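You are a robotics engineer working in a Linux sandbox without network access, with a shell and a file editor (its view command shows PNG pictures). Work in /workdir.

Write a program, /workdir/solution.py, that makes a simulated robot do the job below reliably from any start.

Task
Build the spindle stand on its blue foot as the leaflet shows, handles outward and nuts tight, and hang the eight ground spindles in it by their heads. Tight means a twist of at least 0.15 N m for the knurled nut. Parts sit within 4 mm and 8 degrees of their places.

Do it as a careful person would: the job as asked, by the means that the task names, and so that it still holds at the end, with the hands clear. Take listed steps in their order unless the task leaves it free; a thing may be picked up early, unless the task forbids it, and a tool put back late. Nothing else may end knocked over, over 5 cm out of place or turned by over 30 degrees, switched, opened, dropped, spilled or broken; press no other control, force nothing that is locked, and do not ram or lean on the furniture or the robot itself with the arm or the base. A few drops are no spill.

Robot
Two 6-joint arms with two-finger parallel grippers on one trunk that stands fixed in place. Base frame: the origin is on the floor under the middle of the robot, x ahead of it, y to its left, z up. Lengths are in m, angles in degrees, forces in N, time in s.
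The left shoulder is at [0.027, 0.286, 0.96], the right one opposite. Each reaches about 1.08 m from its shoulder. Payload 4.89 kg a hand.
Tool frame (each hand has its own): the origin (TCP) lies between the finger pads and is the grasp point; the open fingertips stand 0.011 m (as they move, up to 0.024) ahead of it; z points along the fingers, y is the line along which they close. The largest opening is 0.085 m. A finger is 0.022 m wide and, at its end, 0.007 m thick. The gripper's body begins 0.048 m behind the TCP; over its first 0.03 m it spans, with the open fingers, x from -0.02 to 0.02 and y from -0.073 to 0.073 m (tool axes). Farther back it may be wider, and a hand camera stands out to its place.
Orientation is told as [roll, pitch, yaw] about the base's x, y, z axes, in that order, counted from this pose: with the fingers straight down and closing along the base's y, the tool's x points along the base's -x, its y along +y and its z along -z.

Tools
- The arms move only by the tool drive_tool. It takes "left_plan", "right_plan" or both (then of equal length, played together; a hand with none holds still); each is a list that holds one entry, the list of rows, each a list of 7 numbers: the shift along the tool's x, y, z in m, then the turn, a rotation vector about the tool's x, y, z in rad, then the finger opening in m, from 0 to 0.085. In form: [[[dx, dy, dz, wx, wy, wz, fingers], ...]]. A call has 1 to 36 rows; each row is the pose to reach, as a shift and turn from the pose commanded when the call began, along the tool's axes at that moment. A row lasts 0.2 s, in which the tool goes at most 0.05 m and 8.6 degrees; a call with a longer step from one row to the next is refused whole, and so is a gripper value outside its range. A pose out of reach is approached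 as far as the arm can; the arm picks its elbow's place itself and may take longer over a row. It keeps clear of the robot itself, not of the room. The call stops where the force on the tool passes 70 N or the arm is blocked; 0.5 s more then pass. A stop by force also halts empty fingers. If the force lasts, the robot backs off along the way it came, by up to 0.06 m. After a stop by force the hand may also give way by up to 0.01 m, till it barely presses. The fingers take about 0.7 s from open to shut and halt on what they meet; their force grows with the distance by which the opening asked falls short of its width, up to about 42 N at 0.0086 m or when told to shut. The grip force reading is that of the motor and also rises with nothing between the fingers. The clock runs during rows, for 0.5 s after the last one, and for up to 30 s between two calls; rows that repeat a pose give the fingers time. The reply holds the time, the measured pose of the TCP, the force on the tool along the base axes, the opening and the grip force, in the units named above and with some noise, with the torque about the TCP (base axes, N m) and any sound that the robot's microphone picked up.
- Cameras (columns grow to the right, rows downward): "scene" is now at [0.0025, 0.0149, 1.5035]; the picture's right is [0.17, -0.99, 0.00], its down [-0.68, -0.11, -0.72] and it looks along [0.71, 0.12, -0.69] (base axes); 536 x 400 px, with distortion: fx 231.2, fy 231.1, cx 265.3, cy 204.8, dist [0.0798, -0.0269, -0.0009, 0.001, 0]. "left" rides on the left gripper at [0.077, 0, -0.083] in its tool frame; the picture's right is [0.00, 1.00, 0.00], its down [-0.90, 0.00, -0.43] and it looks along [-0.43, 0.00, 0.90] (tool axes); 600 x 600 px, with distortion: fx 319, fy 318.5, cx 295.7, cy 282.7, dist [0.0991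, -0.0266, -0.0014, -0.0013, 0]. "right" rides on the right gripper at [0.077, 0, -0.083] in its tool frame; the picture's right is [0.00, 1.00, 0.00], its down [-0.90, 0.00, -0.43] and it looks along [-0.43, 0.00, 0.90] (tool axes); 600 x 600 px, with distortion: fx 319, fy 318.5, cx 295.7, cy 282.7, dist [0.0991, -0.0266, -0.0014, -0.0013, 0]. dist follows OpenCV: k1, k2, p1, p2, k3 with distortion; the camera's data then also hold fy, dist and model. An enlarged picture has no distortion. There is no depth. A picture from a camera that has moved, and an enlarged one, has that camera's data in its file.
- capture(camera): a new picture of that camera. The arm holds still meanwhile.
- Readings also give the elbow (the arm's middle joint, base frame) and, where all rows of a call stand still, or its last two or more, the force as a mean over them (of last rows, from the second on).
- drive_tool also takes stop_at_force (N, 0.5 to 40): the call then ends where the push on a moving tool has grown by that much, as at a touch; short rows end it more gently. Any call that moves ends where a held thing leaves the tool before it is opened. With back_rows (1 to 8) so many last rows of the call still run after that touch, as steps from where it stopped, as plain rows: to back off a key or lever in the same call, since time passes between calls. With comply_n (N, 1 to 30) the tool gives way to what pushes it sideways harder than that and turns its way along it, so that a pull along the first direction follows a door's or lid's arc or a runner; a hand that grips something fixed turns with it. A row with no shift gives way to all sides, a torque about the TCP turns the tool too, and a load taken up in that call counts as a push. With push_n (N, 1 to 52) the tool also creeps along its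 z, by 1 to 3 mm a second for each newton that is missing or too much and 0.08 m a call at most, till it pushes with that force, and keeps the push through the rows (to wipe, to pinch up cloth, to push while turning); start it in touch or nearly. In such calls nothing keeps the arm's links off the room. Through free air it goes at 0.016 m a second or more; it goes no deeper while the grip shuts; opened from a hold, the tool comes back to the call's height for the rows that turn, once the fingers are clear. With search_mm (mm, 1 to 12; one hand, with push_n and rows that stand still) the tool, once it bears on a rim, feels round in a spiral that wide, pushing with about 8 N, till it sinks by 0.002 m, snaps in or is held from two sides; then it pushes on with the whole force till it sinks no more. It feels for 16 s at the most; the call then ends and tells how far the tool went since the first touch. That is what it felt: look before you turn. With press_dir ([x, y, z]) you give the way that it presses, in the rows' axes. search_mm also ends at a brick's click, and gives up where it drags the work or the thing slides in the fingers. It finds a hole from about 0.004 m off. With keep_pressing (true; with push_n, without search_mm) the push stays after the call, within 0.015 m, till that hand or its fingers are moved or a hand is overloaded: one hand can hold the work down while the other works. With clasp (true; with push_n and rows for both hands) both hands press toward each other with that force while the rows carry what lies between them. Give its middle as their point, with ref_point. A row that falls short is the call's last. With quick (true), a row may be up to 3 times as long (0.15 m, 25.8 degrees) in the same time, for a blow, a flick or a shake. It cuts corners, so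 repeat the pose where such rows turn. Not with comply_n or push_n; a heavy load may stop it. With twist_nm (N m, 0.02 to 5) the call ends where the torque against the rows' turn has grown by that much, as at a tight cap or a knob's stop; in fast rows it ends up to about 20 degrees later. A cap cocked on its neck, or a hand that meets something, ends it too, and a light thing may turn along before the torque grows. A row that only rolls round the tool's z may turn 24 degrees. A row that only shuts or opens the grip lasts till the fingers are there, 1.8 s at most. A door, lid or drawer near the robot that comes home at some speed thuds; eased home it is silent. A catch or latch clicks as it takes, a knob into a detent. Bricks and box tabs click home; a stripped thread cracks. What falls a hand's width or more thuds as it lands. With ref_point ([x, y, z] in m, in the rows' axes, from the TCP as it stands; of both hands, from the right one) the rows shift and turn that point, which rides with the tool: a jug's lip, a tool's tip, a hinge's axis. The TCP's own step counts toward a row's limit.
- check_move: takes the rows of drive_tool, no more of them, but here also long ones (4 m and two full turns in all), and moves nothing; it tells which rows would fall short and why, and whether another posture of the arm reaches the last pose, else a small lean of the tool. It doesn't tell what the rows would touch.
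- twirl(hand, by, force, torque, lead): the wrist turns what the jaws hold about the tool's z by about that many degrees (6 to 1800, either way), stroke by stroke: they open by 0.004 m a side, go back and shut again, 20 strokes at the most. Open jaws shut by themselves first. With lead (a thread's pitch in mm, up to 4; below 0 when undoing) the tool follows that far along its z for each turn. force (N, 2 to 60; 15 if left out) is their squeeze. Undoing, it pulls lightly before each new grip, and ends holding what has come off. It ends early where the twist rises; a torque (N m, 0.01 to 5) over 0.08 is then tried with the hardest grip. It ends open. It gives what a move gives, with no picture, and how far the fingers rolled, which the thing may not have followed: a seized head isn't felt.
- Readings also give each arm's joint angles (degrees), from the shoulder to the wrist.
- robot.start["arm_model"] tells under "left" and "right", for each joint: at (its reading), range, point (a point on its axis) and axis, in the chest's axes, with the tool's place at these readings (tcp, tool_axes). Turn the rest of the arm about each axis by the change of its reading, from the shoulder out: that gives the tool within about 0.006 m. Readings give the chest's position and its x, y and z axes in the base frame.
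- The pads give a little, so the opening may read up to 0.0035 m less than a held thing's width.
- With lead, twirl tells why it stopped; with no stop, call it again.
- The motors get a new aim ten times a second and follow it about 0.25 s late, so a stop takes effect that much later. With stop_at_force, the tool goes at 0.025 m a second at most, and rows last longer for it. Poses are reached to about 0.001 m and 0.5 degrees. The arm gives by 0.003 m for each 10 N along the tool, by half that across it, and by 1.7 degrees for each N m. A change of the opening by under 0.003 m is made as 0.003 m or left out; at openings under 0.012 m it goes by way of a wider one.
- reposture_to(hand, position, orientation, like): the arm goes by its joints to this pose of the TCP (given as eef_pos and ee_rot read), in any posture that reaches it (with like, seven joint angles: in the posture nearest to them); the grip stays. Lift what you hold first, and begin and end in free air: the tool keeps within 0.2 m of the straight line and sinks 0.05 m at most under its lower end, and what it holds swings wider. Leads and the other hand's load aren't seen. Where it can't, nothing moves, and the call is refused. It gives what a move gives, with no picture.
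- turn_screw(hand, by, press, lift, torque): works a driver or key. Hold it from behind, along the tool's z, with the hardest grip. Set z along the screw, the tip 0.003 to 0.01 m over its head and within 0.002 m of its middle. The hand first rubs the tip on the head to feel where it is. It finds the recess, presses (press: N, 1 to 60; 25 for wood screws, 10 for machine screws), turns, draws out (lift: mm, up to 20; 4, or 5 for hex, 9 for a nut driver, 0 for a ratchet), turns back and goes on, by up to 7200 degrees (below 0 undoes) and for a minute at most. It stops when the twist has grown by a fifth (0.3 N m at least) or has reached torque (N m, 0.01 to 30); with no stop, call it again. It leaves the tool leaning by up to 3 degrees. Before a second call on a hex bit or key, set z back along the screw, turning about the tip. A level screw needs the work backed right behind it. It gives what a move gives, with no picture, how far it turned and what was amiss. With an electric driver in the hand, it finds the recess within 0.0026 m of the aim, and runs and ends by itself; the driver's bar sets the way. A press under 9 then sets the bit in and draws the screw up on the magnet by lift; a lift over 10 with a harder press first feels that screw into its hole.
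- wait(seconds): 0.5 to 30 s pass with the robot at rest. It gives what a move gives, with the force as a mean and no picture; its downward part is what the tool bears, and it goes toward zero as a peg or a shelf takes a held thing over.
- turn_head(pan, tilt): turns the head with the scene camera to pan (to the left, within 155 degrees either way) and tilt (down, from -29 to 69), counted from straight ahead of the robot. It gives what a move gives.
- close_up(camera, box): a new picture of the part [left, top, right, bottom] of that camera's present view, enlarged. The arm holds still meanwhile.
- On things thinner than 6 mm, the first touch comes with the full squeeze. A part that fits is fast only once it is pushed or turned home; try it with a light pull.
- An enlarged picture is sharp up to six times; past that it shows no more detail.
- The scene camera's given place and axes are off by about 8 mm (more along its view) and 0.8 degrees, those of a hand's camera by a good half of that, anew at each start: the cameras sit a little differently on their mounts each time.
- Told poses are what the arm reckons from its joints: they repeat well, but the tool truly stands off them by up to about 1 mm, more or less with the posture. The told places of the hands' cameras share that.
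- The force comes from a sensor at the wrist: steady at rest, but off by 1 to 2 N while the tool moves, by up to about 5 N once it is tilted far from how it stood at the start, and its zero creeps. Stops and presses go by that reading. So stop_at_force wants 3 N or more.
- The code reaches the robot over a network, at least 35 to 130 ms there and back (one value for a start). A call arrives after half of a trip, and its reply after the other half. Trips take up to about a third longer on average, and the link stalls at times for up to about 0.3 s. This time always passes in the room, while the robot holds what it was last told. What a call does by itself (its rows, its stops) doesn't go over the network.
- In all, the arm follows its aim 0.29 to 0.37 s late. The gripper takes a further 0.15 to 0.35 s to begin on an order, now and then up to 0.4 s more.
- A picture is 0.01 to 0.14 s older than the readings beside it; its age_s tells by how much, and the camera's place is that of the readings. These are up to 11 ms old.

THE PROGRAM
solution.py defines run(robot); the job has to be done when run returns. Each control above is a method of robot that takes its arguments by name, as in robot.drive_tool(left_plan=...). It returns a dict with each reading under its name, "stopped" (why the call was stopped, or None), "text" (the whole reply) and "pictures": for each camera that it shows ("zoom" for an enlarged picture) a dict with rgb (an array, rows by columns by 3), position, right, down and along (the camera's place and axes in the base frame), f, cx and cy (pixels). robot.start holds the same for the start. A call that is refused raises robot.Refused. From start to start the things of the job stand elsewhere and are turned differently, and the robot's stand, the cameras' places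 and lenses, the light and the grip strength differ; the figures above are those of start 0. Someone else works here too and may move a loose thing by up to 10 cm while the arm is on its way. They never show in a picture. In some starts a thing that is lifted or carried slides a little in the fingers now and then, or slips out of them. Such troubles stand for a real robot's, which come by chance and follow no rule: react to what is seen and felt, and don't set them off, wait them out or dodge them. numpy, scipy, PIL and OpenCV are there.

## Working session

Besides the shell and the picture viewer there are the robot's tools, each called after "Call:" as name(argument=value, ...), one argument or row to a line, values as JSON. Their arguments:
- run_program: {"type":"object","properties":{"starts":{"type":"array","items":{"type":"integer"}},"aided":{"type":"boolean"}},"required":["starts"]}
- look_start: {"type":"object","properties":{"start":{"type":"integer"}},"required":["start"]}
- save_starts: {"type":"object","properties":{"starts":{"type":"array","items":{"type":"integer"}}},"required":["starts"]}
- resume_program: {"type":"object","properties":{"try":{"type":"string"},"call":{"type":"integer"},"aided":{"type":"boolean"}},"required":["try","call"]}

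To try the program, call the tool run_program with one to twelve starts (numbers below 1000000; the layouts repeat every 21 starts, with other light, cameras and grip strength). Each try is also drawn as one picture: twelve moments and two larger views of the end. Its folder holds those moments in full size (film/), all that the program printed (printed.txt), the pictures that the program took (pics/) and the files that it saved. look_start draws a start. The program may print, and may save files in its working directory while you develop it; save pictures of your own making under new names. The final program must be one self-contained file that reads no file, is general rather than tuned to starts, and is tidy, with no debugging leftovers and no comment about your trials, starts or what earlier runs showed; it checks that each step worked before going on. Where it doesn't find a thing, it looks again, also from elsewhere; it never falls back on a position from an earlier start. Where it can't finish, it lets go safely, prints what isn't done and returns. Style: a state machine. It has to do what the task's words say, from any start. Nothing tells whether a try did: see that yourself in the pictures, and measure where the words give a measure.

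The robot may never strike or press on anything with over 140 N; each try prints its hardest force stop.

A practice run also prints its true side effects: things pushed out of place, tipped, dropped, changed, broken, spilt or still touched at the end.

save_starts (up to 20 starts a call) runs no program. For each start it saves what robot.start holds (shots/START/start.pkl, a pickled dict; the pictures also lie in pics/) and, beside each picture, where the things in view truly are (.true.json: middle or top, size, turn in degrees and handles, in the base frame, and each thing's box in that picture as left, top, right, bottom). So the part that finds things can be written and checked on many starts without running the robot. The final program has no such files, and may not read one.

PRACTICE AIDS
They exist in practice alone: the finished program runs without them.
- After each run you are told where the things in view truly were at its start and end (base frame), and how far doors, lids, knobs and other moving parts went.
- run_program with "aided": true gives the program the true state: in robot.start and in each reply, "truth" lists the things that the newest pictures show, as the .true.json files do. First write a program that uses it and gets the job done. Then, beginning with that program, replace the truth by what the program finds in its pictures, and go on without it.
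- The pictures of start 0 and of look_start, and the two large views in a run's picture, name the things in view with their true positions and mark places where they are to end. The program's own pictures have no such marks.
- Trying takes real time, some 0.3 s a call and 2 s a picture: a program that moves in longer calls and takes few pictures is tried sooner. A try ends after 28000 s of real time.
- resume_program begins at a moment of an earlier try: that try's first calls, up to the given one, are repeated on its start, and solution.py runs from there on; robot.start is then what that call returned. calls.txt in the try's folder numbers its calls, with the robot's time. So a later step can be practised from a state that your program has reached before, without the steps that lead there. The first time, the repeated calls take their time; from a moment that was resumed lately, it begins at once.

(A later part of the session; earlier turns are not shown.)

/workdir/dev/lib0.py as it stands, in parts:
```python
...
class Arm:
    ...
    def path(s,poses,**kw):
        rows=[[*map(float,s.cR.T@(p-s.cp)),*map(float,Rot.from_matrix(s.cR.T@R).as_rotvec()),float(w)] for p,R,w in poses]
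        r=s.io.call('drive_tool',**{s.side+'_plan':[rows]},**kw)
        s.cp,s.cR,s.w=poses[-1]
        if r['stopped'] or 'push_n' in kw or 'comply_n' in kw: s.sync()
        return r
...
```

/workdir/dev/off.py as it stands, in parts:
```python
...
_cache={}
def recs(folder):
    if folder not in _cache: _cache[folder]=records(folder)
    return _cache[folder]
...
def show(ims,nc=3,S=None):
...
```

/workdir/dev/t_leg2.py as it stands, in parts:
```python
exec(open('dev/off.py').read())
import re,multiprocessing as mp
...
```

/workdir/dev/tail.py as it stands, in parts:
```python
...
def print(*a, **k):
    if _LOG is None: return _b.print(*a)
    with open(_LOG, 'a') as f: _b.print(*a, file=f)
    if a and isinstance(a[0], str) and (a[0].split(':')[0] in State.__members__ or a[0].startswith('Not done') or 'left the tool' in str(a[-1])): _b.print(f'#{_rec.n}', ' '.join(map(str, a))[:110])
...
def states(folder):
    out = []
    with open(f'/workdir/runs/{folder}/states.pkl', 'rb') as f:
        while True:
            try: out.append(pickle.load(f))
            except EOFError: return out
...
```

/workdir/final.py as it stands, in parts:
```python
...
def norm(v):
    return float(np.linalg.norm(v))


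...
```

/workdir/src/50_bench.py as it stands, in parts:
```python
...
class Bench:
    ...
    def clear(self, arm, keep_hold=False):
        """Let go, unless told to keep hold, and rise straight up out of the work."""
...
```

View /workdir/runs/050_start392/film.png

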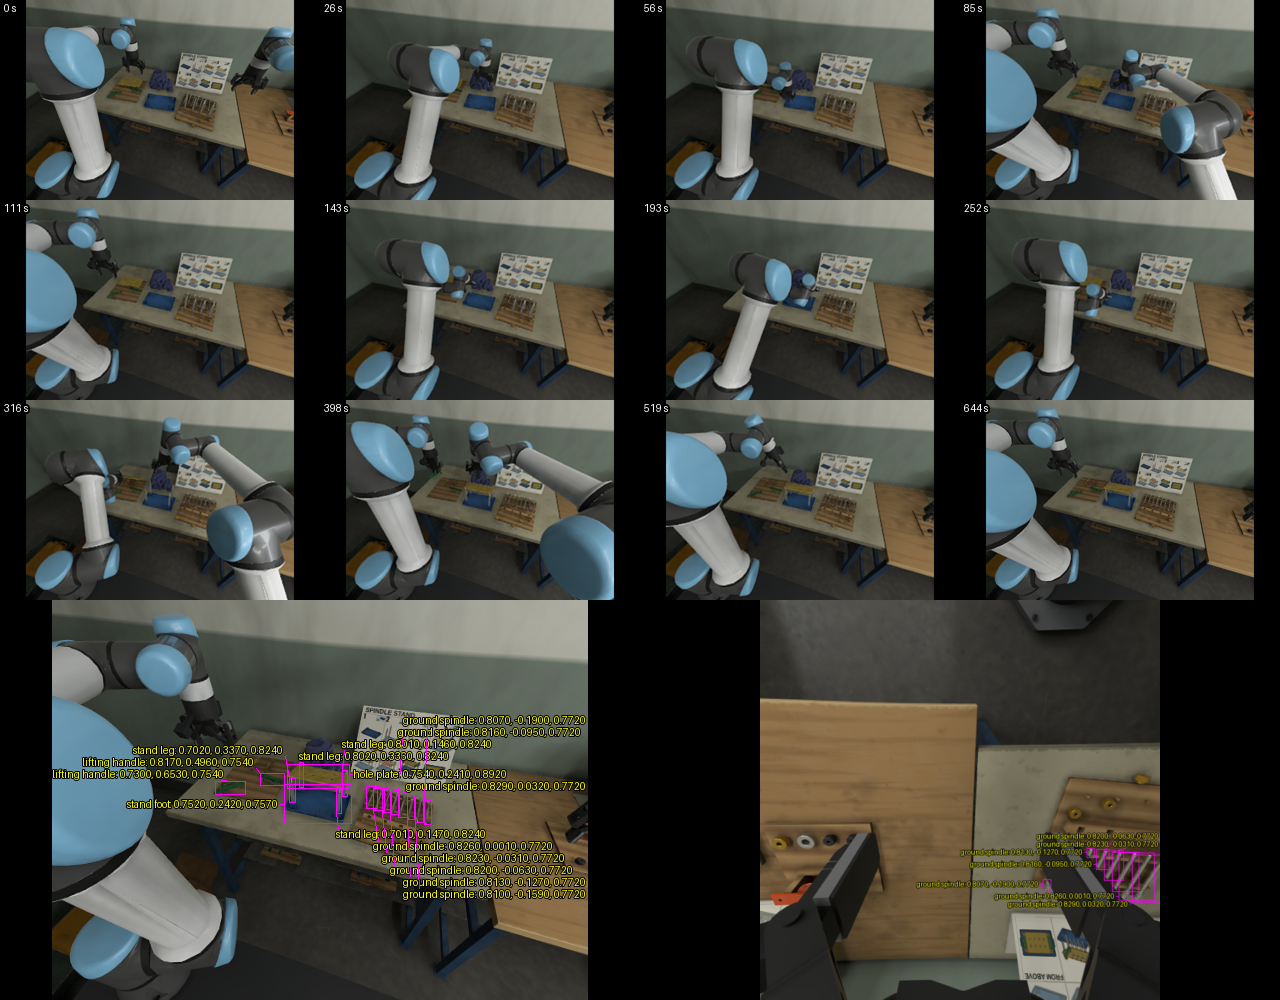

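```bash
cd /workdir && python3 - <<'E'
exec(open('dev/off.py').read())
ns=['238_right','242_right','247_right','252_left','272_left','278_right','284_right','310_left','313_left']
ims=[]
for n in ns:
    im=np.ascontiguousarray(np.clip(cv2.imread(f'runs/050_start392/pics/{n}.png')[::-1,::-1,::-1]*1.4,0,255).astype(np.uint8)); cv2.putText(im,n,(8,30),0,0.9,(255,255,255),2); ims.append(im)
show(ims,3,600)
E
grep -h "lowered\|plate seated" runs/044*/log.txt | grep -B1 "plate seated" | grep -v "^--" | head -26
```

```text
#194 lowered [ -0.2671   0.7916 106.8357] [ 5.3 -3.6  2.2] [0.04 0.15 0.71]
#197 plate seated [-0.329   0.8461  0.9235] 0.1642 0.7159
#222 lowered [  0.0077   0.7781 106.0393] [-1.1 -2.5  0.8] [-0.02  0.15  0.37]
#225 plate seated [-0.0396  0.6326  0.1536] 0.1439 0.6534
#195 lowered [ -0.0495   0.1631 106.8398] [2.1 2.2 1.7] [ 0.02  0.33 -0.29]
#198 plate seated [ 0.2351  1.232  -0.5343] 0.1368 0.6705
#215 lowered [ -0.0474  -0.2546 106.3728] [1.3 1.5 2.2] [-0.08  0.33 -0.17]
#218 plate seated [ 0.175  -0.2853 -0.0706] 0.148 0.8182
#212 lowered [ -0.1914  -0.3547 106.2528] [-0.9 -0.7  6.1] [-0.11  0.34  0.1 ]
#215 plate seated [ 0.2844  0.1688 -0.1772] 0.2107 0.6989
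#207 lowered [  0.0867   0.4505 107.4712] [-0.5 -0.7  2.2] [-0.08  0.2   0.11]
#210 plate seated [0.1864 0.6467 0.7916] 0.2042 0.625
#250 lowered [  0.5161  -0.1801 107.0088] [ 0.7 -1.1  0.9] [-0.15  0.21  0.13]
#253 plate seated [ 0.6069  0.99   -0.0427] 0.1627 0.6591
#593 lowered [ -0.2444  -0.414  107.653 ] [1.1 1.6 0.2] [-0.01 -0.23 -0.21]
#596 plate seated [-0.0171 -0.1475  0.4431] 0.2442 0.7216
#211 lowered [  0.6467  -0.4049 107.0339] [ 1.6  0.9 -1.1] [ 0.02 -0.09 -0.1 ]
#214 plate seated [ 0.3719 -0.1947  0.5151] 0.1634 0.7727
#216 lowered [ -1.047    0.0729 106.9567] [-1.5  1.6 -0.7] [ 0.   -0.04 -0.25]
#219 plate seated [-0.7701  0.1661  0.4221] 0.2076 0.6989
#226 lowered [ -0.1717   0.9134 105.5738] [4.2 4.4 5.5] [ 0.1   0.78 -0.58]
#229 plate seated [-0.0422  0.8691 -0.2808] 0.1036 0.75
#212 lowered [ -0.624    0.3267 106.5252] [ 3.3 -1.  11.6] [0.14 0.78 0.2 ]
#215 plate seated [-0.3159  0.3855  0.0927] 0.2209 0.7841
```

View /workdir/pics/m.png

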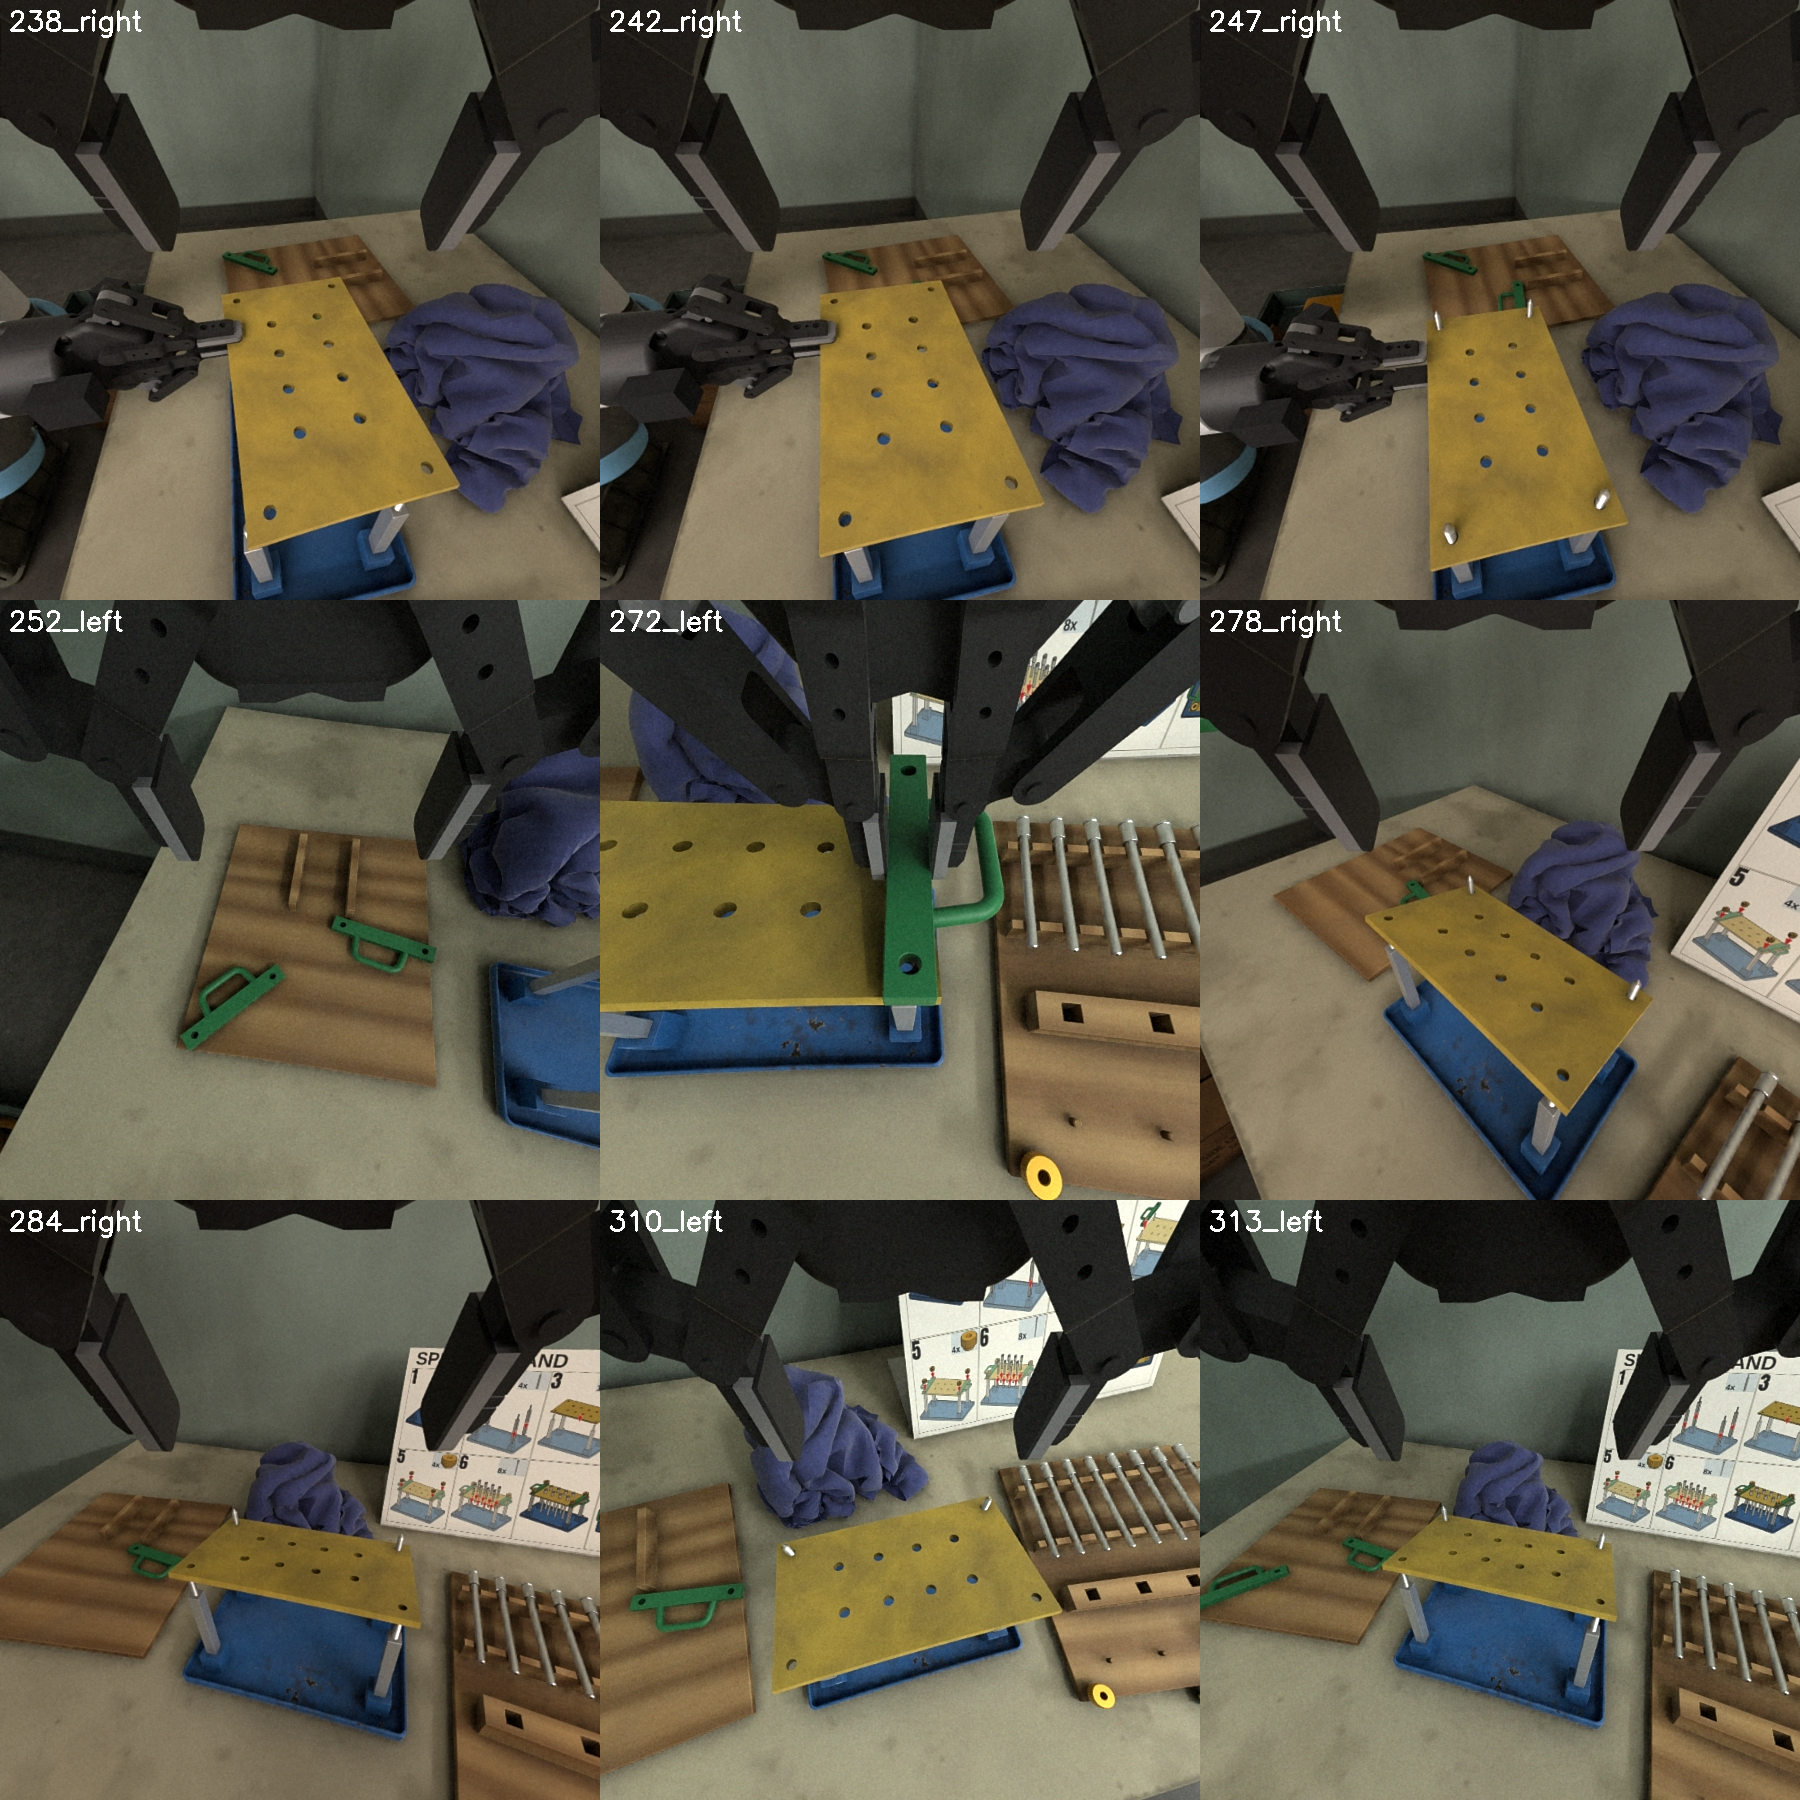

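```bash
cd /workdir && ls runs/050_start392 runs/050_start392/film; cat src/30_arm.py | sed -n 60,232p; grep -n "def clear" -A32 src/50_bench.py; grep -n "def go" -A48 src/50_bench.py; sed -n 36,58p src/64_plate.py
cat > dev/r.py <<'E'
def run(robot):
    _b.print(robot.start['text'])
    r = robot.capture(camera='left'); _b.print(r['text'])
    robot.close_up(camera='right', box=[280, 170, 480, 370])
E
dev/build.sh dev/r.py
```

```text
runs/050_start392:
calls.txt
film
film.png
pics
printed.txt
solution.py

runs/050_start392/film:
00_0s.png
01_26s.png
02_56s.png
03_85s.png
04_111s.png
05_143s.png
06_193s.png
07_252s.png
08_316s.png
09_398s.png
10_519s.png
11_644s.png
            raise Setback(f"{name} was refused: {refusal}")
        self.readings.update(reply)
        return reply


class Arm:
    """One arm: its kinematics, its moves and its camera."""

    def __init__(self, link, side):
        self.link, self.side = link, side
        model = link.robot.start["arm_model"][side]
        chest = np.array(link.robot.start["chest position"])
        self.q0 = np.radians(model["at"])[MOVING_JOINTS]
        self.limits = np.radians(model["range"])[MOVING_JOINTS]
        self.easy = self.limits + np.outer(JOINT_MARGINS, [1, -1])
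        self.easy[4] = WRIST_BEND
        self.points = np.array(model["point"])[MOVING_JOINTS] + chest
        self.axes = unit(np.array(model["axis"])[MOVING_JOINTS])
        self.tool0 = Pose(np.array(model["tcp"]) + chest,
                          Rotation.from_matrix(np.array(model["tool_axes"]).T).as_matrix())
        self.base = level(self.points[0])
        self.opening, self.load = FULL_OPEN, NO_LOAD
        self.mount = np.zeros(6)
        self.gains = np.ones(3)
        self.top = USUAL_BENCH
        self.failed_grasps, self.last_grasp = [], None

    def reading(self, name):
        return np.array(self.link.readings[f"{self.side}_{name}"], float)

    @property
    def pose(self):
        return told_pose(self.link.readings, self.side)

    @property
    def joints(self):
        return np.radians(self.reading("joint angles"))[MOVING_JOINTS]

    @property
    def width(self):
        return float(self.reading("width"))

    def forward(self, q):
        """The tool's pose, and a point and the axis of each joint, at joint angles q."""
        frame, points, axes = Pose(np.zeros(3)), [], []
        for point, axis, change in zip(self.points, self.axes, q - self.q0):
            points.append(frame(point))
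            axes.append(frame.R @ axis)
            turn = rotation(axis * change)
            frame = frame @ Pose(point - turn @ point, turn)
        return frame @ self.tool0, np.array(points), np.array(axes)

    def solve(self, goal, q):
        """Joint angles for a pose, followed on from q; None if it is out of reach."""
        q = q.copy()
        for _ in range(60):
            tool, points, axes = self.forward(q)
            error = np.r_[goal.p - tool.p, 0.3 * cv2.Rodrigues(goal.R @ tool.R.T)[0].ravel()]
            if norm(error) < 2e-4:
                return q
            J = np.vstack([np.cross(axes, tool.p - points).T, 0.3 * axes.T])
            step = np.linalg.solve(J.T @ J + 1e-5 * np.eye(6), J.T @ error)
            q += step * min(1.0, 0.35 / np.abs(step).max())
            q[2] = max(q[2], self.limits[2, 0])
        return None

    def strain(self, q):
        """How far joint angles lie outside the range in which the arm moves freely."""
        return max(0.0, (self.easy[:, 0] - q).max(), (q - self.easy[:, 1]).max())

    def posture(self, goal):
        """Joint angles that reach a pose without strain, or None."""
        start = self.tool0.turned(swing(self.tool0.R[:, 2], goal.R[:, 2]))
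        q = self.solve(Pose(goal.p, start.R), self.q0)
        q = None if q is None else self.solve(goal, q)
        if q is None:
            return None
        q[5] = wrap(q[5], 2 * np.pi)
        return None if self.strain(q) else q

    def links(self, q):
        """Points along the arm from its elbow to its wrist."""
        tool, points, _ = self.forward(q)
        ends = [*points[2:5], tool(WRIST)]
        return np.vstack([np.linspace(a, b, count, endpoint=False) for a, b, count in zip(ends, ends[1:], (8, 3, 3))])

    def balls(self, postures):
        """For each posture, the centres of balls that outline the arm, its hand and its load; and their radii."""
        hand, radii = hand_balls(self.opening or self.width)
        centres = np.array([np.vstack([self.forward(q)[0](np.vstack([hand, self.load])), self.links(q)]) for q in postures])
        radii = np.r_[radii, np.full(len(self.load), 0.006)]
        return centres, np.r_[radii, np.full(centres.shape[1] - len(radii), LINK_RADIUS)]

    def reaches(self, *goals):
        return all(self.posture(goal) is not None for goal in goals)

    def failed_at(self, grasp):
        """Whether a grasp much like this one has been tried in vain."""
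        return any(norm(grasp.p - old.p) < 0.008 and turn_between(grasp, old) < 14 for old in self.failed_grasps)

    def bearing(self, point):
        return heading(point - self.base)

    def plan(self, poses, origin):
        """Poses as the rows of a call, counted from `origin`."""
        back = origin.inverse()
        rows = [[float(v) for v in (*back(pose.p), *rotation_vector(back.R @ pose.R), self.opening)] for pose in poses]
        return {f"{self.side}_plan": [rows]}

    def drive(self, poses, origin=None, **options):
        """Play poses in one call; returns why it was stopped, or None."""
        return self.link.call("drive_tool", **self.plan(poses, origin or self.pose), **options)["stopped"]

    def play(self, poses, checked=False, **options):
        """Play any number of poses, if so wished after the robot's own check; returns why they were stopped."""
        origin = self.pose
        while poses:
            turned = [turn_between(origin, pose) > 165 for pose in poses[:MOST_ROWS]]
            count = turned.index(True) if any(turned) else len(turned)
            if checked:
                verdict = self.link.call("check_move", **self.plan(poses[:count], origin))["text"]
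                if "fall short" in verdict:
                    raise Setback(verdict)
            stopped = self.drive(poses[:count], origin, **options)
            if stopped:
                return stopped
            origin, poses = poses[count - 1], poses[count:]
        return None

    def fly(self, poses):
        """Play poses through free air and come to rest; a stop is a setback."""
        stopped = self.play(poses + poses[-1:] * RESTING_ROWS, checked=len(poses) > 4)
        if stopped:
            raise Setback(f"the {self.side} arm was stopped: {stopped}")
        if norm(self.pose.p - poses[-1].p) > 0.012:
            raise Setback(f"the {self.side} arm fell short of its goal")

    def move(self, goal, step=ROW_SHIFT):
        """Go a short, straight way through free air."""
        start = self.pose
        turn = rotation_vector(goal.R @ start.R.T)
        count = int(max(1, np.ceil(norm(goal.p - start.p) / step), np.ceil(np.degrees(norm(turn)) / ROW_TURN)))
        self.fly([start.turned(turn * t).shifted((goal.p - start.p) * t) for t in np.arange(1, count + 1) / count])

    def shift(self, shift, step=0.02, **options):
        """Shift the commanded pose; returns whether the call was stopped."""
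        origin = self.pose
        count = int(np.clip(np.ceil(norm(shift) / step), 1, MOST_ROWS - 1))
        poses = [origin.shifted(np.asarray(shift) * k / count) for k in range(1, count + 1)]
        return bool(self.drive(poses + poses[-1:], origin, **options))

    def settle(self, goal, point=(0, 0, 0), within=0.0006, askew=0.6, along=Z, tries=4):
        """Bring a point that rides with the tool to where the goal puts it, closely across `along`."""
        for _ in range(tries):
            pose = self.pose
            error = goal(point) - pose(point)
            across = error - (error @ along) * along
            if turn_between(goal, pose) > askew or norm(error) > 0.002:
                self.move(goal, step=0.02)
            elif norm(across) > within:
                self.shift(0.7 * across)
            else:
                break

    def in_tool(self, direction):
        return [float(v) for v in self.pose.R.T @ direction]

    def press(self, direction, push, rows=2, **options):
        """Press in place, in a direction of the base frame."""
        self.drive([self.pose] * rows, push_n=push, press_dir=self.in_tool(direction), **options)

    def feel(self, push, radius):
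        """Press down and feel round for a hole."""
192:    def clear(self, arm, keep_hold=False):
193-        """Let go, unless told to keep hold, and rise straight up out of the work."""
194-        if arm.opening == 0 and not keep_hold:
195-            arm.grip(min(arm.width + 0.012, FULL_OPEN))
196-        if arm.pose.R[2, 2] > -0.6 and not keep_hold:
197-            arm.shift(-0.04 * arm.pose.R[:, 2], stop_at_force=15)
198-        way = self.climb(arm, arm.joints, self.top + TRAVEL)
199-        if len(way) > 1:
200-            told = arm.forward(way[0])[0].inverse() @ arm.pose
201-            arm.play([arm.forward(q)[0] @ told for q in way[1:]], stop_at_force=20)
202-
203-    def stand_aside(self, arm):
204-        """Take a part in the left hand up and out of the other hand's view of the stand."""
205-        here = arm.pose
206-        self.go(arm, Pose([min(here.p[0], 0.64), self.stand.p[1] + 0.28, self.top + TRAVEL + 0.06], here.R))
207-
208-    def put_down(self, arm):
209-        """Lower what the hand still holds onto the bench beside the stand, and let go."""
210-        if arm.opening == 0 and arm.width > 0.003:
211-            self.clear(arm, keep_hold=True)
212-            spot = self.stand.p + [0.02, 0.27, 0] if arm is self.left else self.rack([0, -0.22, 0])
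213-            self.go(arm, Pose(at_height(spot, self.top + TRAVEL), arm.pose.R))
214-            arm.shift(-TRAVEL * Z, stop_at_force=6)
215-            arm.grip(arm.width + 0.015)
216-
217-    def vantage(self, arm, target, distance, lean=0, turn=0, roll=0):
218-        """A free pose within reach from which the arm's camera sees the target, or None."""
219-        for farther, more in product((1.0, 1.2, 1.45), range(0, 61, 10)):
220-            axes = tool_axes(arm.bearing(target) + turn, min(lean + more, 60), roll)
221-            pose = viewpoint(target, distance * farther, axes)
222-            if room([pose], FULL_OPEN, self.all_things(arm))[0] > 0.025 and self.allows(arm, pose):
223-                return pose
224-        return None
165:    def go(self, arm, goal, opening=None):
166-        """Travel to a pose through free air; slowly and low over the bench with a part in the hand."""
167-        if opening is not None:
168-            arm.opening = opening
169-        loaded = arm.opening == 0
170-        step = LOADED_SHIFT if loaded else ROW_SHIFT
171-        if norm(level(goal.p - arm.pose.p)) < 0.03 and turn_between(goal, arm.pose) < 10:
172-            return arm.move(goal, step)
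173-        start, end = arm.solve(arm.pose, arm.joints), arm.posture(goal)
174-        start = arm.joints if start is None else start
175-        if end is None:
176-            raise Setback(f"the {arm.side} arm cannot reach its goal")
177-        rows = []
178-        for run in (loaded and self.low_route(arm, start, end)) or self.route(arm, start, end):
179-            if len(run) > 1:
180-                rows += rows[-1:] + thinned([arm.forward(q)[0] for q in run], step)
181-        arm.fly(rows[:-1] + [goal])
182-
183-    def park(self, arm):
184-        if norm(arm.pose.p - PARKED[arm.side].p) > 0.02:
185-            self.go(arm, PARKED[arm.side])
186-
187-    def call_up(self, arm):
188-        """Make way for one arm by parking the other."""
189-        self.park(self.other(arm))
190-        return arm
191-
192-    def clear(self, arm, keep_hold=False):
193-        """Let go, unless told to keep hold, and rise straight up out of the work."""
194-        if arm.opening == 0 and not keep_hold:
195-            arm.grip(min(arm.width + 0.012, FULL_OPEN))
196-        if arm.pose.R[2, 2] > -0.6 and not keep_hold:
197-            arm.shift(-0.04 * arm.pose.R[:, 2], stop_at_force=15)
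198-        way = self.climb(arm, arm.joints, self.top + TRAVEL)
199-        if len(way) > 1:
200-            told = arm.forward(way[0])[0].inverse() @ arm.pose
201-            arm.play([arm.forward(q)[0] @ told for q in way[1:]], stop_at_force=20)
202-
203-    def stand_aside(self, arm):
204-        """Take a part in the left hand up and out of the other hand's view of the stand."""
205-        here = arm.pose
206-        self.go(arm, Pose([min(here.p[0], 0.64), self.stand.p[1] + 0.28, self.top + TRAVEL + 0.06], here.R))
207-
208-    def put_down(self, arm):
209-        """Lower what the hand still holds onto the bench beside the stand, and let go."""
210-        if arm.opening == 0 and arm.width > 0.003:
211-            self.clear(arm, keep_hold=True)
212-            spot = self.stand.p + [0.02, 0.27, 0] if arm is self.left else self.rack([0, -0.22, 0])
213-            self.go(arm, Pose(at_height(spot, self.top + TRAVEL), arm.pose.R))
def over_studs(bench, held):
    """The pose of the plate over the studs, turned so that the left hand can hold it there; or None."""
    overs = [bench.stand @ Pose((STUD_TIP + PLATE_THICKNESS + 0.008) * Z, about(Z, turn)) for turn in (0, 180)]
    for over in sorted(overs, key=lambda over: norm((over @ held.inverse()).p - bench.left.base)):
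        hands = [(over @ held.inverse()).shifted(-down * Z) for down in (0.0, 0.04)]
        if bench.allows(bench.left, *hands) and room(hands, 0.03, bench.tall_things()).min() > 0.003:
            return over
    return None


def loose_handles(bench, view, near):
    """Boxes round the handles that a picture shows near a place."""
    boxes = []
    for _ in HANDLE_ENDS:
        handle = handle_in(bench, view, near, 0.25)
        if handle is not None:
            view.hide(handle(1.1 * HANDLE_CORNERS))
            boxes += [(handle @ Pose([x, y, -0.005]), (a + 0.004, b + 0.004, 0.006)) for x, y, a, b in HANDLE_BOXES]
    return boxes


def plate_pinch(bench, plate, handles):
    """The plainest pinch for which there is room: its edge in the plate's frame, and its slant, bite and roll."""
```

Call:
resume_program(
  try="050_start392",
  call=211,
  aided=true,
)

```text
start 392: the program ran to its end; ended at 334 s after 2 calls; force stops 0; side effects: none; picture: runs/051_start392/film.png
truly, at the start (base frame, m): stand foot middle [0.743, 0.229, 0.757], turned -84.0 degrees; hole plate middle [0.9, 0.576, 0.775], turned -85.0 degrees; lifting handle middle [0.723, 0.653, 0.754], turned 51.0 degrees; lifting handle middle [0.811, 0.493, 0.754], turned 172.0 degrees; stand leg middle [0.708, 0.023, 0.83], turned -96.0 degrees; stand leg middle [0.702, -0.037, 0.83], turned -96.0 degrees; stand leg middle [0.696, -0.097, 0.83], turned -96.0 degrees; stand leg middle [0.69, -0.156, 0.83], turned -96.0 degrees; ground spindle middle [0.829, 0.032, 0.772], turned -96.0 degrees; ground spindle middle [0.826, 0.001, 0.772], turned -96.0 degrees; ground spindle middle [0.823, -0.031, 0.772], turned -96.0 degrees; ground spindle middle [0.82, -0.063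, 0.772], turned -96.0 degrees; ground spindle middle [0.816, -0.095, 0.772], turned -96.0 degrees; ground spindle middle [0.813, -0.127, 0.772], turned -96.0 degrees; ground spindle middle [0.81, -0.159, 0.772], turned -96.0 degrees; ground spindle middle [0.807, -0.19, 0.772], turned -96.0 degrees
truly, at the end (base frame, m): stand foot middle [0.752, 0.242, 0.757], turned -90.0 degrees; hole plate middle [0.752, 0.242, 0.877], turned -90.0 degrees; lifting handle middle [0.731, 0.655, 0.754], turned 50.0 degrees; lifting handle middle [0.817, 0.495, 0.754], turned 172.0 degrees; stand leg middle [0.802, 0.336, 0.824], turned 0.0 degrees; stand leg middle [0.801, 0.146, 0.824], turned 0.0 degrees; stand leg middle [0.702, 0.337, 0.824], turned 0.0 degrees; stand leg middle [0.701, 0.147, 0.824], turned -90.0 degrees; ground spindle middle [0.829, 0.032, 0.772], turned -96.0 degrees; ground spindle middle [0.826, 0.001, 0.772], turned -96.0 degrees; ground spindle middle [0.823, -0.031, 0.772], turned -96.0 degrees; ground spindle middle [0.82, -0.063, 0.772], turned -96.0 degrees; ground spindle middle [0.816, -0.095, 0.772], turned -96.0 degrees; ground spindle middle [0.813, -0.127, 0.772], turned -96.0 degrees; ground spindle middle [0.81, -0.159, 0.772], turned -96.0 degrees; ground spindle middle [0.807, -0.19, 0.772], turned -96.0 degrees
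clock: 334.1
left_eef_pos: [0.6664, 0.2937, 0.8769]
left_ee_rot: [90.9, -0.1, -94.0]
left_force: [0.5, 2.0, 0.2]
left_wrist_torque: [-0.15, 0.03, -0.17]
left_width: 0.03
left_gripper_force: 0.0
left_joint angles: [-3.9, 61.2, 0.0, 120.9, 273.0, 82.1, -89.8]
left_elbow: [0.4318, 0.4381, 1.165]
left hand out of reach, approached as far as the arm can: row 1 (row 1: joint 4 at its end (1 is at the shoulder); short by 0.005 m and 0.0 degrees)
right_eef_pos: [0.7412, 0.1822, 1.082]
right_ee_rot: [0.0, -20.1, 78.7]
right_force: [0.9, 0.5, 0.7]
right_wrist_torque: [-0.09, 0.1, 0.01]
right_width: 0.0852
right_gripper_force: 0.1
right_joint angles: [28.9, 57.0, 0.0, 19.1, 89.3, 74.8, -48.0]
right_elbow: [0.3678, -0.2421, 1.1919]
left joints allow a turn about the tool's z of: [80.0, -260.0]
chest position: [0.0001, -0.0, 0.9599]
chest axes: [[1.0, 0.0, 0.0], [0.0, 1.0, 0.0], [0.0, 0.0, 1.0]]
head pan, tilt: [16.9, 45.3]
taken
```

```bash
cd /workdir && grep -h "out of reach" runs/0[34]*/log.txt | sed 's/\[[0-9]* //; s/short by.*//; s/row [0-9, to-]*//g; s/rows [0-9, to-]*//g' | cut -c1-150 | sort | uniq -c | sort -rn | head; python3 - <<'E'
exec(open('dev/off.py').read())
import re
for p in sorted(glob.glob('runs/0[34]*/log.txt')):
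    f=p.split('/')[1]
    if int(f[:3])<35 or not os.path.exists(f'runs/{f}/states.pkl'): continue
    L=open(p).read()
    R={k:r for k,name,kw,r in recs(f) if name!='refused'}
    pin=re.findall(r'pinch (\[.*?\]) (\d+) (\S+) (\S+)',L)
    for m in re.finditer(r'#(\d+) plate seated',L):
        n=int(m[1]); a,b=R[n-2],R[n-1]
        d=norm(np.array(a['left_eef_pos'])-b['left_eef_pos'])
        print(f,n,round(d*1e3),b['left_eef_pos'],b['left_ee_rot'],'j4',a['left_joint angles'][4],b['left_joint angles'][4],pin[-1] if pin else '')
    _cache.clear()
E
grep -n "JOINT_MARGINS\|WRIST_BEND" src/*.py | head -4; grep -n "def allows" -A14 src/50_bench.py;  grep -n "def climb" -A22 src/50_bench.py; grep -n "def route" -A32 src/50_bench.py; sed -n 30,35p src/64_plate.py
```

```text
     12    drive_tool] left hand out of reach, approached as far as the arm can: (: joint 4 at its end (1 is at the shoulder); 
035_start112 235 50 [0.6259, 0.1767, 0.8766] [90.5, 0.0, -89.9] j4 262.7 268.8 ('[ 0.    -0.064 -0.006]', '45', '0.018', '90')
035_start113 265 50 [0.7443, 0.4016, 0.875] [90.8, -0.2, 179.7] j4 29.9 28.1 ('[-0.108  0.    -0.006]', '40', '0.018', '90')
035_start114 202 50 [0.6215, 0.1402, 0.8768] [90.5, 0.0, -90.2] j4 260.3 266.0 ('[ 0.    -0.064 -0.006]', '45', '0.018', '90')
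035_start115 273 41 [0.5473, 0.1361, 0.8775] [90.5, 0.0, -89.5] j4 269.0 273.2 ('[ 0.    -0.064 -0.006]', '45', '0.018', '90')
035_start116 295 35 [0.6346, 0.2429, 0.8769] [90.9, 0.0, -88.3] j4 268.4 273.1 ('[-0.03   0.064 -0.006]', '45', '0.018', '90')
035_start117 248 50 [0.6696, 0.3016, 0.8753] [91.6, 0.0, 174.7] j4 37.4 36.7 ('[ 0.108 -0.    -0.006]', '25', '0.013', '90')
035_start118 221 27 [0.6449, 0.256, 0.8762] [90.8, 0.0, -90.0] j4 269.3 273.1 ('[ 0.     0.064 -0.006]', '45', '0.018', '90')
035_start120 212 32 [0.6179, 0.2511, 0.8776] [90.0, -0.1, -82.6] j4 269.6 272.8 ('[ 0.     0.064 -0.006]', '45', '0.018', '90')
035_start121 273 50 [0.6239, 0.1802, 0.8765] [90.7, 0.0, -90.7] j4 263.7 269.9 ('[ 0.     0.064 -0.006]', '45', '0.018', '90')
035_start122 219 50 [0.5573, 0.1196, 0.8769] [90.5, 0.0, -90.0] j4 265.4 270.5 ('[ 0.     0.064 -0.006]', '45', '0.018', '90')
035_start123 247 50 [0.6202, 0.191, 0.8763] [90.5, -0.2, -88.9] j4 264.4 270.5 ('[-0.068 -0.064 -0.006]', '45', '0.018', '90')
039_start127 274 50 [0.5892, 0.1531, 0.876] [91.4, -0.1, -89.8] j4 265.9 271.7 ('[ 0.03   0.064 -0.006]', '45', '0.018', '90')
039_start131 205 50 [0.6319, 0.2246, 0.8742] [90.6, 0.0, -90.0] j4 265.7 272.5 ('[ 0.    -0.064 -0.006]', '45', '0.018', '90')
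039_start132 223 50 [0.586, 0.1651, 0.8761] [90.6, 0.0, -80.9] j4 263.6 268.2 ('[ 0.    -0.064 -0.006]', '45', '0.018', '90')
039_start134 215 49 [0.631, 0.2328, 0.8772] [90.5, 0.0, -90.2] j4 266.3 273.0 ('[ 0.     0.064 -0.006]', '45', '0.018', '90')
039_start136 225 32 [0.5476, 0.1696, 0.8765] [90.4, -0.1, -81.3] j4 270.9 272.7 ('[ 0.05   0.064 -0.006]', '45', '0.018', '90')
039_start137 214 49 [0.6502, 0.2766, 0.8773] [90.3, 0.0, -90.1] j4 266.0 273.0 ('[ 0.    -0.064 -0.006]', '45', '0.018', '90')
039_start138 274 50 [0.5365, 0.1455, 0.8753] [90.8, -0.1, -82.0] j4 267.7 272.0 ('[-0.03  -0.064 -0.006]', '45', '0.018', '90')
039_start139 223 50 [0.6413, 0.2462, 0.8756] [90.6, 0.1, -89.9] j4 265.9 272.7 ('[ 0.    -0.064 -0.006]', '45', '0.018', '90')
039_start140 200 19 [0.6623, 0.2916, 0.8748] [91.0, -0.1, -90.1] j4 270.2 273.0 ('[-0.05  -0.064 -0.006]', '45', '0.018', '90')
039_start141 197 33 [0.6526, 0.2716, 0.8771] [90.7, 0.1, -90.6] j4 268.1 272.9 ('[ 0.     0.064 -0.006]', '45', '0.018', '90')
039_start143 226 50 [0.5594, 0.141, 0.8761] [90.9, -0.1, -85.5] j4 266.3 271.2 ('[ 0.03   0.064 -0.006]', '45', '0.018', '90')
039_start144 226 50 [0.6204, 0.0994, 0.8765] [90.6, 0.0, -89.5] j4 256.8 261.9 ('[-0.03   0.064 -0.006]', '45', '0.018', '90')
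040_start1000 226 49 [0.6446, 0.2548, 0.8764] [90.5, 0.0, -89.8] j4 265.8 272.6 ('[ 0.     0.064 -0.006]', '45', '0.018', '90')
040_start1001 206 25 [0.6534, 0.2721, 0.8768] [90.9, -0.1, -90.3] j4 269.5 273.0 ('[-0.03  -0.064 -0.006]', '45', '0.018', '90')
040_start1002 226 31 [0.6523, 0.272, 0.877] [90.3, -0.1, -90.8] j4 268.7 272.6 ('[ 0.    -0.064 -0.006]', '45', '0.018', '90')
040_start206 239 50 [0.5627, 0.1251, 0.8772] [90.5, 0.0, -89.6] j4 265.2 270.4 ('[ 0.     0.064 -0.006]', '45', '0.018', '90')
040_start207 205 51 [0.6182, 0.1022, 0.8762] [90.4, 0.0, -90.6] j4 257.3 262.6 ('[ 0.03  -0.064 -0.006]', '45', '0.018', '90')
040_start210 224 50 [0.6215, 0.1183, 0.8765] [90.6, 0.0, -90.1] j4 258.5 263.9 ('[ 0.     0.064 -0.006]', '45', '0.018', '90')
040_start211 212 50 [0.592, 0.1594, 0.8761] [90.8, -0.1, -89.4] j4 265.5 271.3 ('[ 0.03   0.064 -0.006]', '45', '0.018', '90')
040_start212 192 50 [0.6263, 0.162, 0.8767] [90.4, 0.0, -90.2] j4 261.4 267.3 ('[ 0.     0.064 -0.006]', '45', '0.018', '90')
040_start213 196 50 [0.6055, 0.1707, 0.8758] [90.5, -0.1, -88.9] j4 264.5 270.4 ('[ 0.     0.064 -0.006]', '45', '0.018', '90')
040_start215 257 50 [0.6345, 0.2221, 0.8756] [90.8, 0.0, -89.9] j4 265.4 272.0 ('[ 0.    -0.064 -0.006]', '45', '0.018', '90')
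040_start221 216 50 [0.6547, 0.2702, 0.8774] [90.6, 0.0, -89.3] j4 265.0 272.0 ('[ 0.    -0.064 -0.006]', '45', '0.018', '90')
044_start327 197 50 [0.5335, 0.1513, 0.876] [90.6, -0.1, -81.5] j4 268.1 272.4 ('[-0.03  -0.064 -0.006]', '45', '0.018', '90')
044_start328 225 50 [0.6419, 0.2534, 0.877] [90.4, -0.1, -89.6] j4 265.9 272.7 ('[ 0.     0.064 -0.006]', '45', '0.018', '90')
044_start329 198 23 [0.6563, 0.2899, 0.8775] [90.3, -0.2, -89.7] j4 270.0 272.8 ('[-0.05  -0.064 -0.006]', '45', '0.018', '90')
044_start330 218 41 [0.6531, 0.2738, 0.8767] [90.6, 0.0, -90.2] j4 266.9 272.8 ('[ 0.    -0.064 -0.006]', '45', '0.018', '90')
044_start331 215 50 [0.6228, 0.1847, 0.8746] [90.6, -0.1, -89.7] j4 263.7 270.1 ('[ 0.    -0.064 -0.006]', '45', '0.018', '90')
044_start332 210 50 [0.5546, 0.1357, 0.875] [91.2, -0.2, -86.9] j4 267.1 272.1 ('[ 0.03   0.064 -0.006]', '45', '0.018', '90')
044_start333 253 50 [0.6247, 0.1015, 0.8759] [91.0, 0.0, -89.4] j4 257.0 262.1 ('[ 0.03  -0.064 -0.006]', '45', '0.018', '90')
044_start334 596 50 [0.6213, 0.2015, 0.876] [90.6, 0.0, -89.8] j4 265.3 271.8 ('[ 0.    -0.064 -0.006]', '45', '0.018', '90')
044_start335 214 50 [0.5963, 0.1351, 0.8758] [90.9, 0.0, -89.1] j4 262.8 268.3 ('[ 0.     0.064 -0.006]', '45', '0.018', '90')
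044_start336 219 50 [0.6213, 0.1245, 0.8758] [90.9, 0.0, -90.2] j4 259.4 264.9 ('[ 0.     0.064 -0.006]', '45', '0.018', '90')
044_start337 229 50 [0.5977, 0.1549, 0.8758] [90.7, 0.0, -89.6] j4 264.4 270.1 ('[ 0.03   0.064 -0.006]', '45', '0.018', '90')
044_start338 215 50 [0.6248, 0.1606, 0.8734] [90.5, 0.0, -90.6] j4 261.8 268.0 ('[ 0.    -0.064 -0.006]', '45', '0.018', '90')
src/30_arm.py:8:JOINT_MARGINS, WRIST_BEND = np.radians([5, 5, 14, 3, 5, 6]), np.radians([22, 138])
src/30_arm.py:74:        self.easy = self.limits + np.outer(JOINT_MARGINS, [1, -1])
src/30_arm.py:75:        self.easy[4] = WRIST_BEND
91:    def allows(self, arm, *poses):
92-        """Whether the arm reaches these poses with its links clear of everything."""
93-        for pose in poses:
94-            q = arm.posture(pose)
95-            if q is None or distances(arm.links(q), self.all_things(arm)).min() < LINK_RADIUS + 0.01:
96-                return False
97-        return True
98-
99-    def gaps(self, arm, postures):
100-        """For each posture, how far the arm and its load are from all things and from the other arm."""
101-        centres, radii = arm.balls(postures)
102-        (others,), their_radii = self.other(arm).balls([self.other(arm).joints])
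103-        apart = [(cdist(own, others) - their_radii).min(1) for own in centres]
104-        over_plate = [(self.stand @ Pose(0.117 * Z), (0.108, 0.064, 0.018))] if self.plate_on else []
105-        return (np.minimum(distances(centres, self.all_things(arm) + over_plate), apart) - radii).min(1)
107:    def climb(self, arm, q, height):
108-        """Postures from q up to a height, drawing back where the reach or the room needs it."""
109-        way, gap = [q], self.gaps(arm, [q])[0]
110-        while len(way) < 30:
111-            pose = arm.forward(way[-1])[0]
112-            if pose.p[2] >= height:
113-                break
114-            back, out = unit(level(arm.base - pose.p)), -pose.R[:, 2]
115-            compass = [about(Z, angle) @ back for angle in (0, 45, -45, 90, -90, 135, -135, 180)]
116-            for direction in (Z, Z + 0.5 * back, Z + out, out, *(rise * Z + aside for rise in (1, 0.3) for aside in compass)):
117-                q = arm.solve(pose.shifted(0.02 * unit(direction)), way[-1])
118-                if q is not None and arm.strain(q) <= arm.strain(way[-1]):
119-                    wider = self.gaps(arm, [q])[0]
120-                    if wider >= min(gap, 0.02) - 0.002:
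121-                        way, gap = way + [q], wider
122-                        break
123-            else:
124-                break
125-        return way
126-
127-    def route(self, arm, start, end):
128-        """Three runs of postures from one posture to another: up, across by the joints, and down."""
129-        for height in self.top + TRAVEL + np.arange(0, 0.21, 0.05):
127:    def route(self, arm, start, end):
128-        """Three runs of postures from one posture to another: up, across by the joints, and down."""
129-        for height in self.top + TRAVEL + np.arange(0, 0.21, 0.05):
130-            up, down = self.climb(arm, start, height), self.climb(arm, end, height)[::-1]
131-            count = int(np.degrees(np.abs(down[0] - up[-1]) * [2, 2, 2, 1, 1, 0.7]).max()) + 2
132-            across = np.linspace(up[-1], down[0], count)
133-            gaps = self.gaps(arm, [*across[::3], across[-1]])
134-            if gaps.min() >= max(min(0.03, gaps[0] - 0.003, gaps[-1] - 0.003), 0.012):
135-                return up, across, down
136-        raise Setback(f"there is no free way for the {arm.side} arm")
137-
138-    def low_route(self, arm, start, end):
139-        """Three runs of postures for a load: up, straight across no higher than is needed, and down; or None."""
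140-        first, last = arm.forward(start)[0], arm.forward(end)[0]
141-        count = int(max(norm(level(last.p - first.p)) / 0.012, np.degrees(np.abs(end - start)).max() / 2.5)) + 2
142-        run, guides = 0.012 * np.arange(count), np.linspace(start, end, count)
143-        line = [Pose(level(p), arm.forward(q)[0].R) for p, q in zip(np.linspace(first.p, last.p, count), guides)]
144-        at_start, at_end = np.minimum(self.gaps(arm, [start, end]) - 0.002, 0.02)
145-        needs = np.minimum(np.minimum(at_start + 0.25 * run, 0.018 + 0.25 * run[::-1]), 0.025)
146-
147-        def posture(k, z, need):
148-            q = arm.solve(line[k].shifted(z * Z), guides[k])
149-            easy = q is not None and arm.strain(q) <= max(arm.strain(start), 0.03)
150-            return q if easy and self.gaps(arm, [q])[0] >= need else None
151-
152-        outline = np.vstack([hand_balls(arm.width)[0], arm.load])
153-        heights = np.max([first.p[2] - run, last.p[2] - run[::-1],
154-                          [self.top + LOW_TRAVEL - pose(outline)[:, 2].min() for pose in line]], axis=0)
155-        for k in [*range(count), *reversed(range(count)), *range(count)]:
156-            z = next((z for z in heights[k] + np.arange(0, 0.25, 0.008) if posture(k, z, needs[k]) is not None), None)
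157-            if z is None:
158-                return None
159-            heights = np.maximum(heights, z - np.abs(run - run[k]))
    forward, upward = about(X, -slant) @ Y, about(X, -slant) @ Z
    opening = (PLATE_THICKNESS - bite * forward[2]) / forward[1] + play
    place = (bite - fingertip_lead(opening)) * forward + (opening / 2 - min(play, 0.0015)) * upward
    return Pose(place, tool_axes(90, 90 - slant, roll)), opening
```

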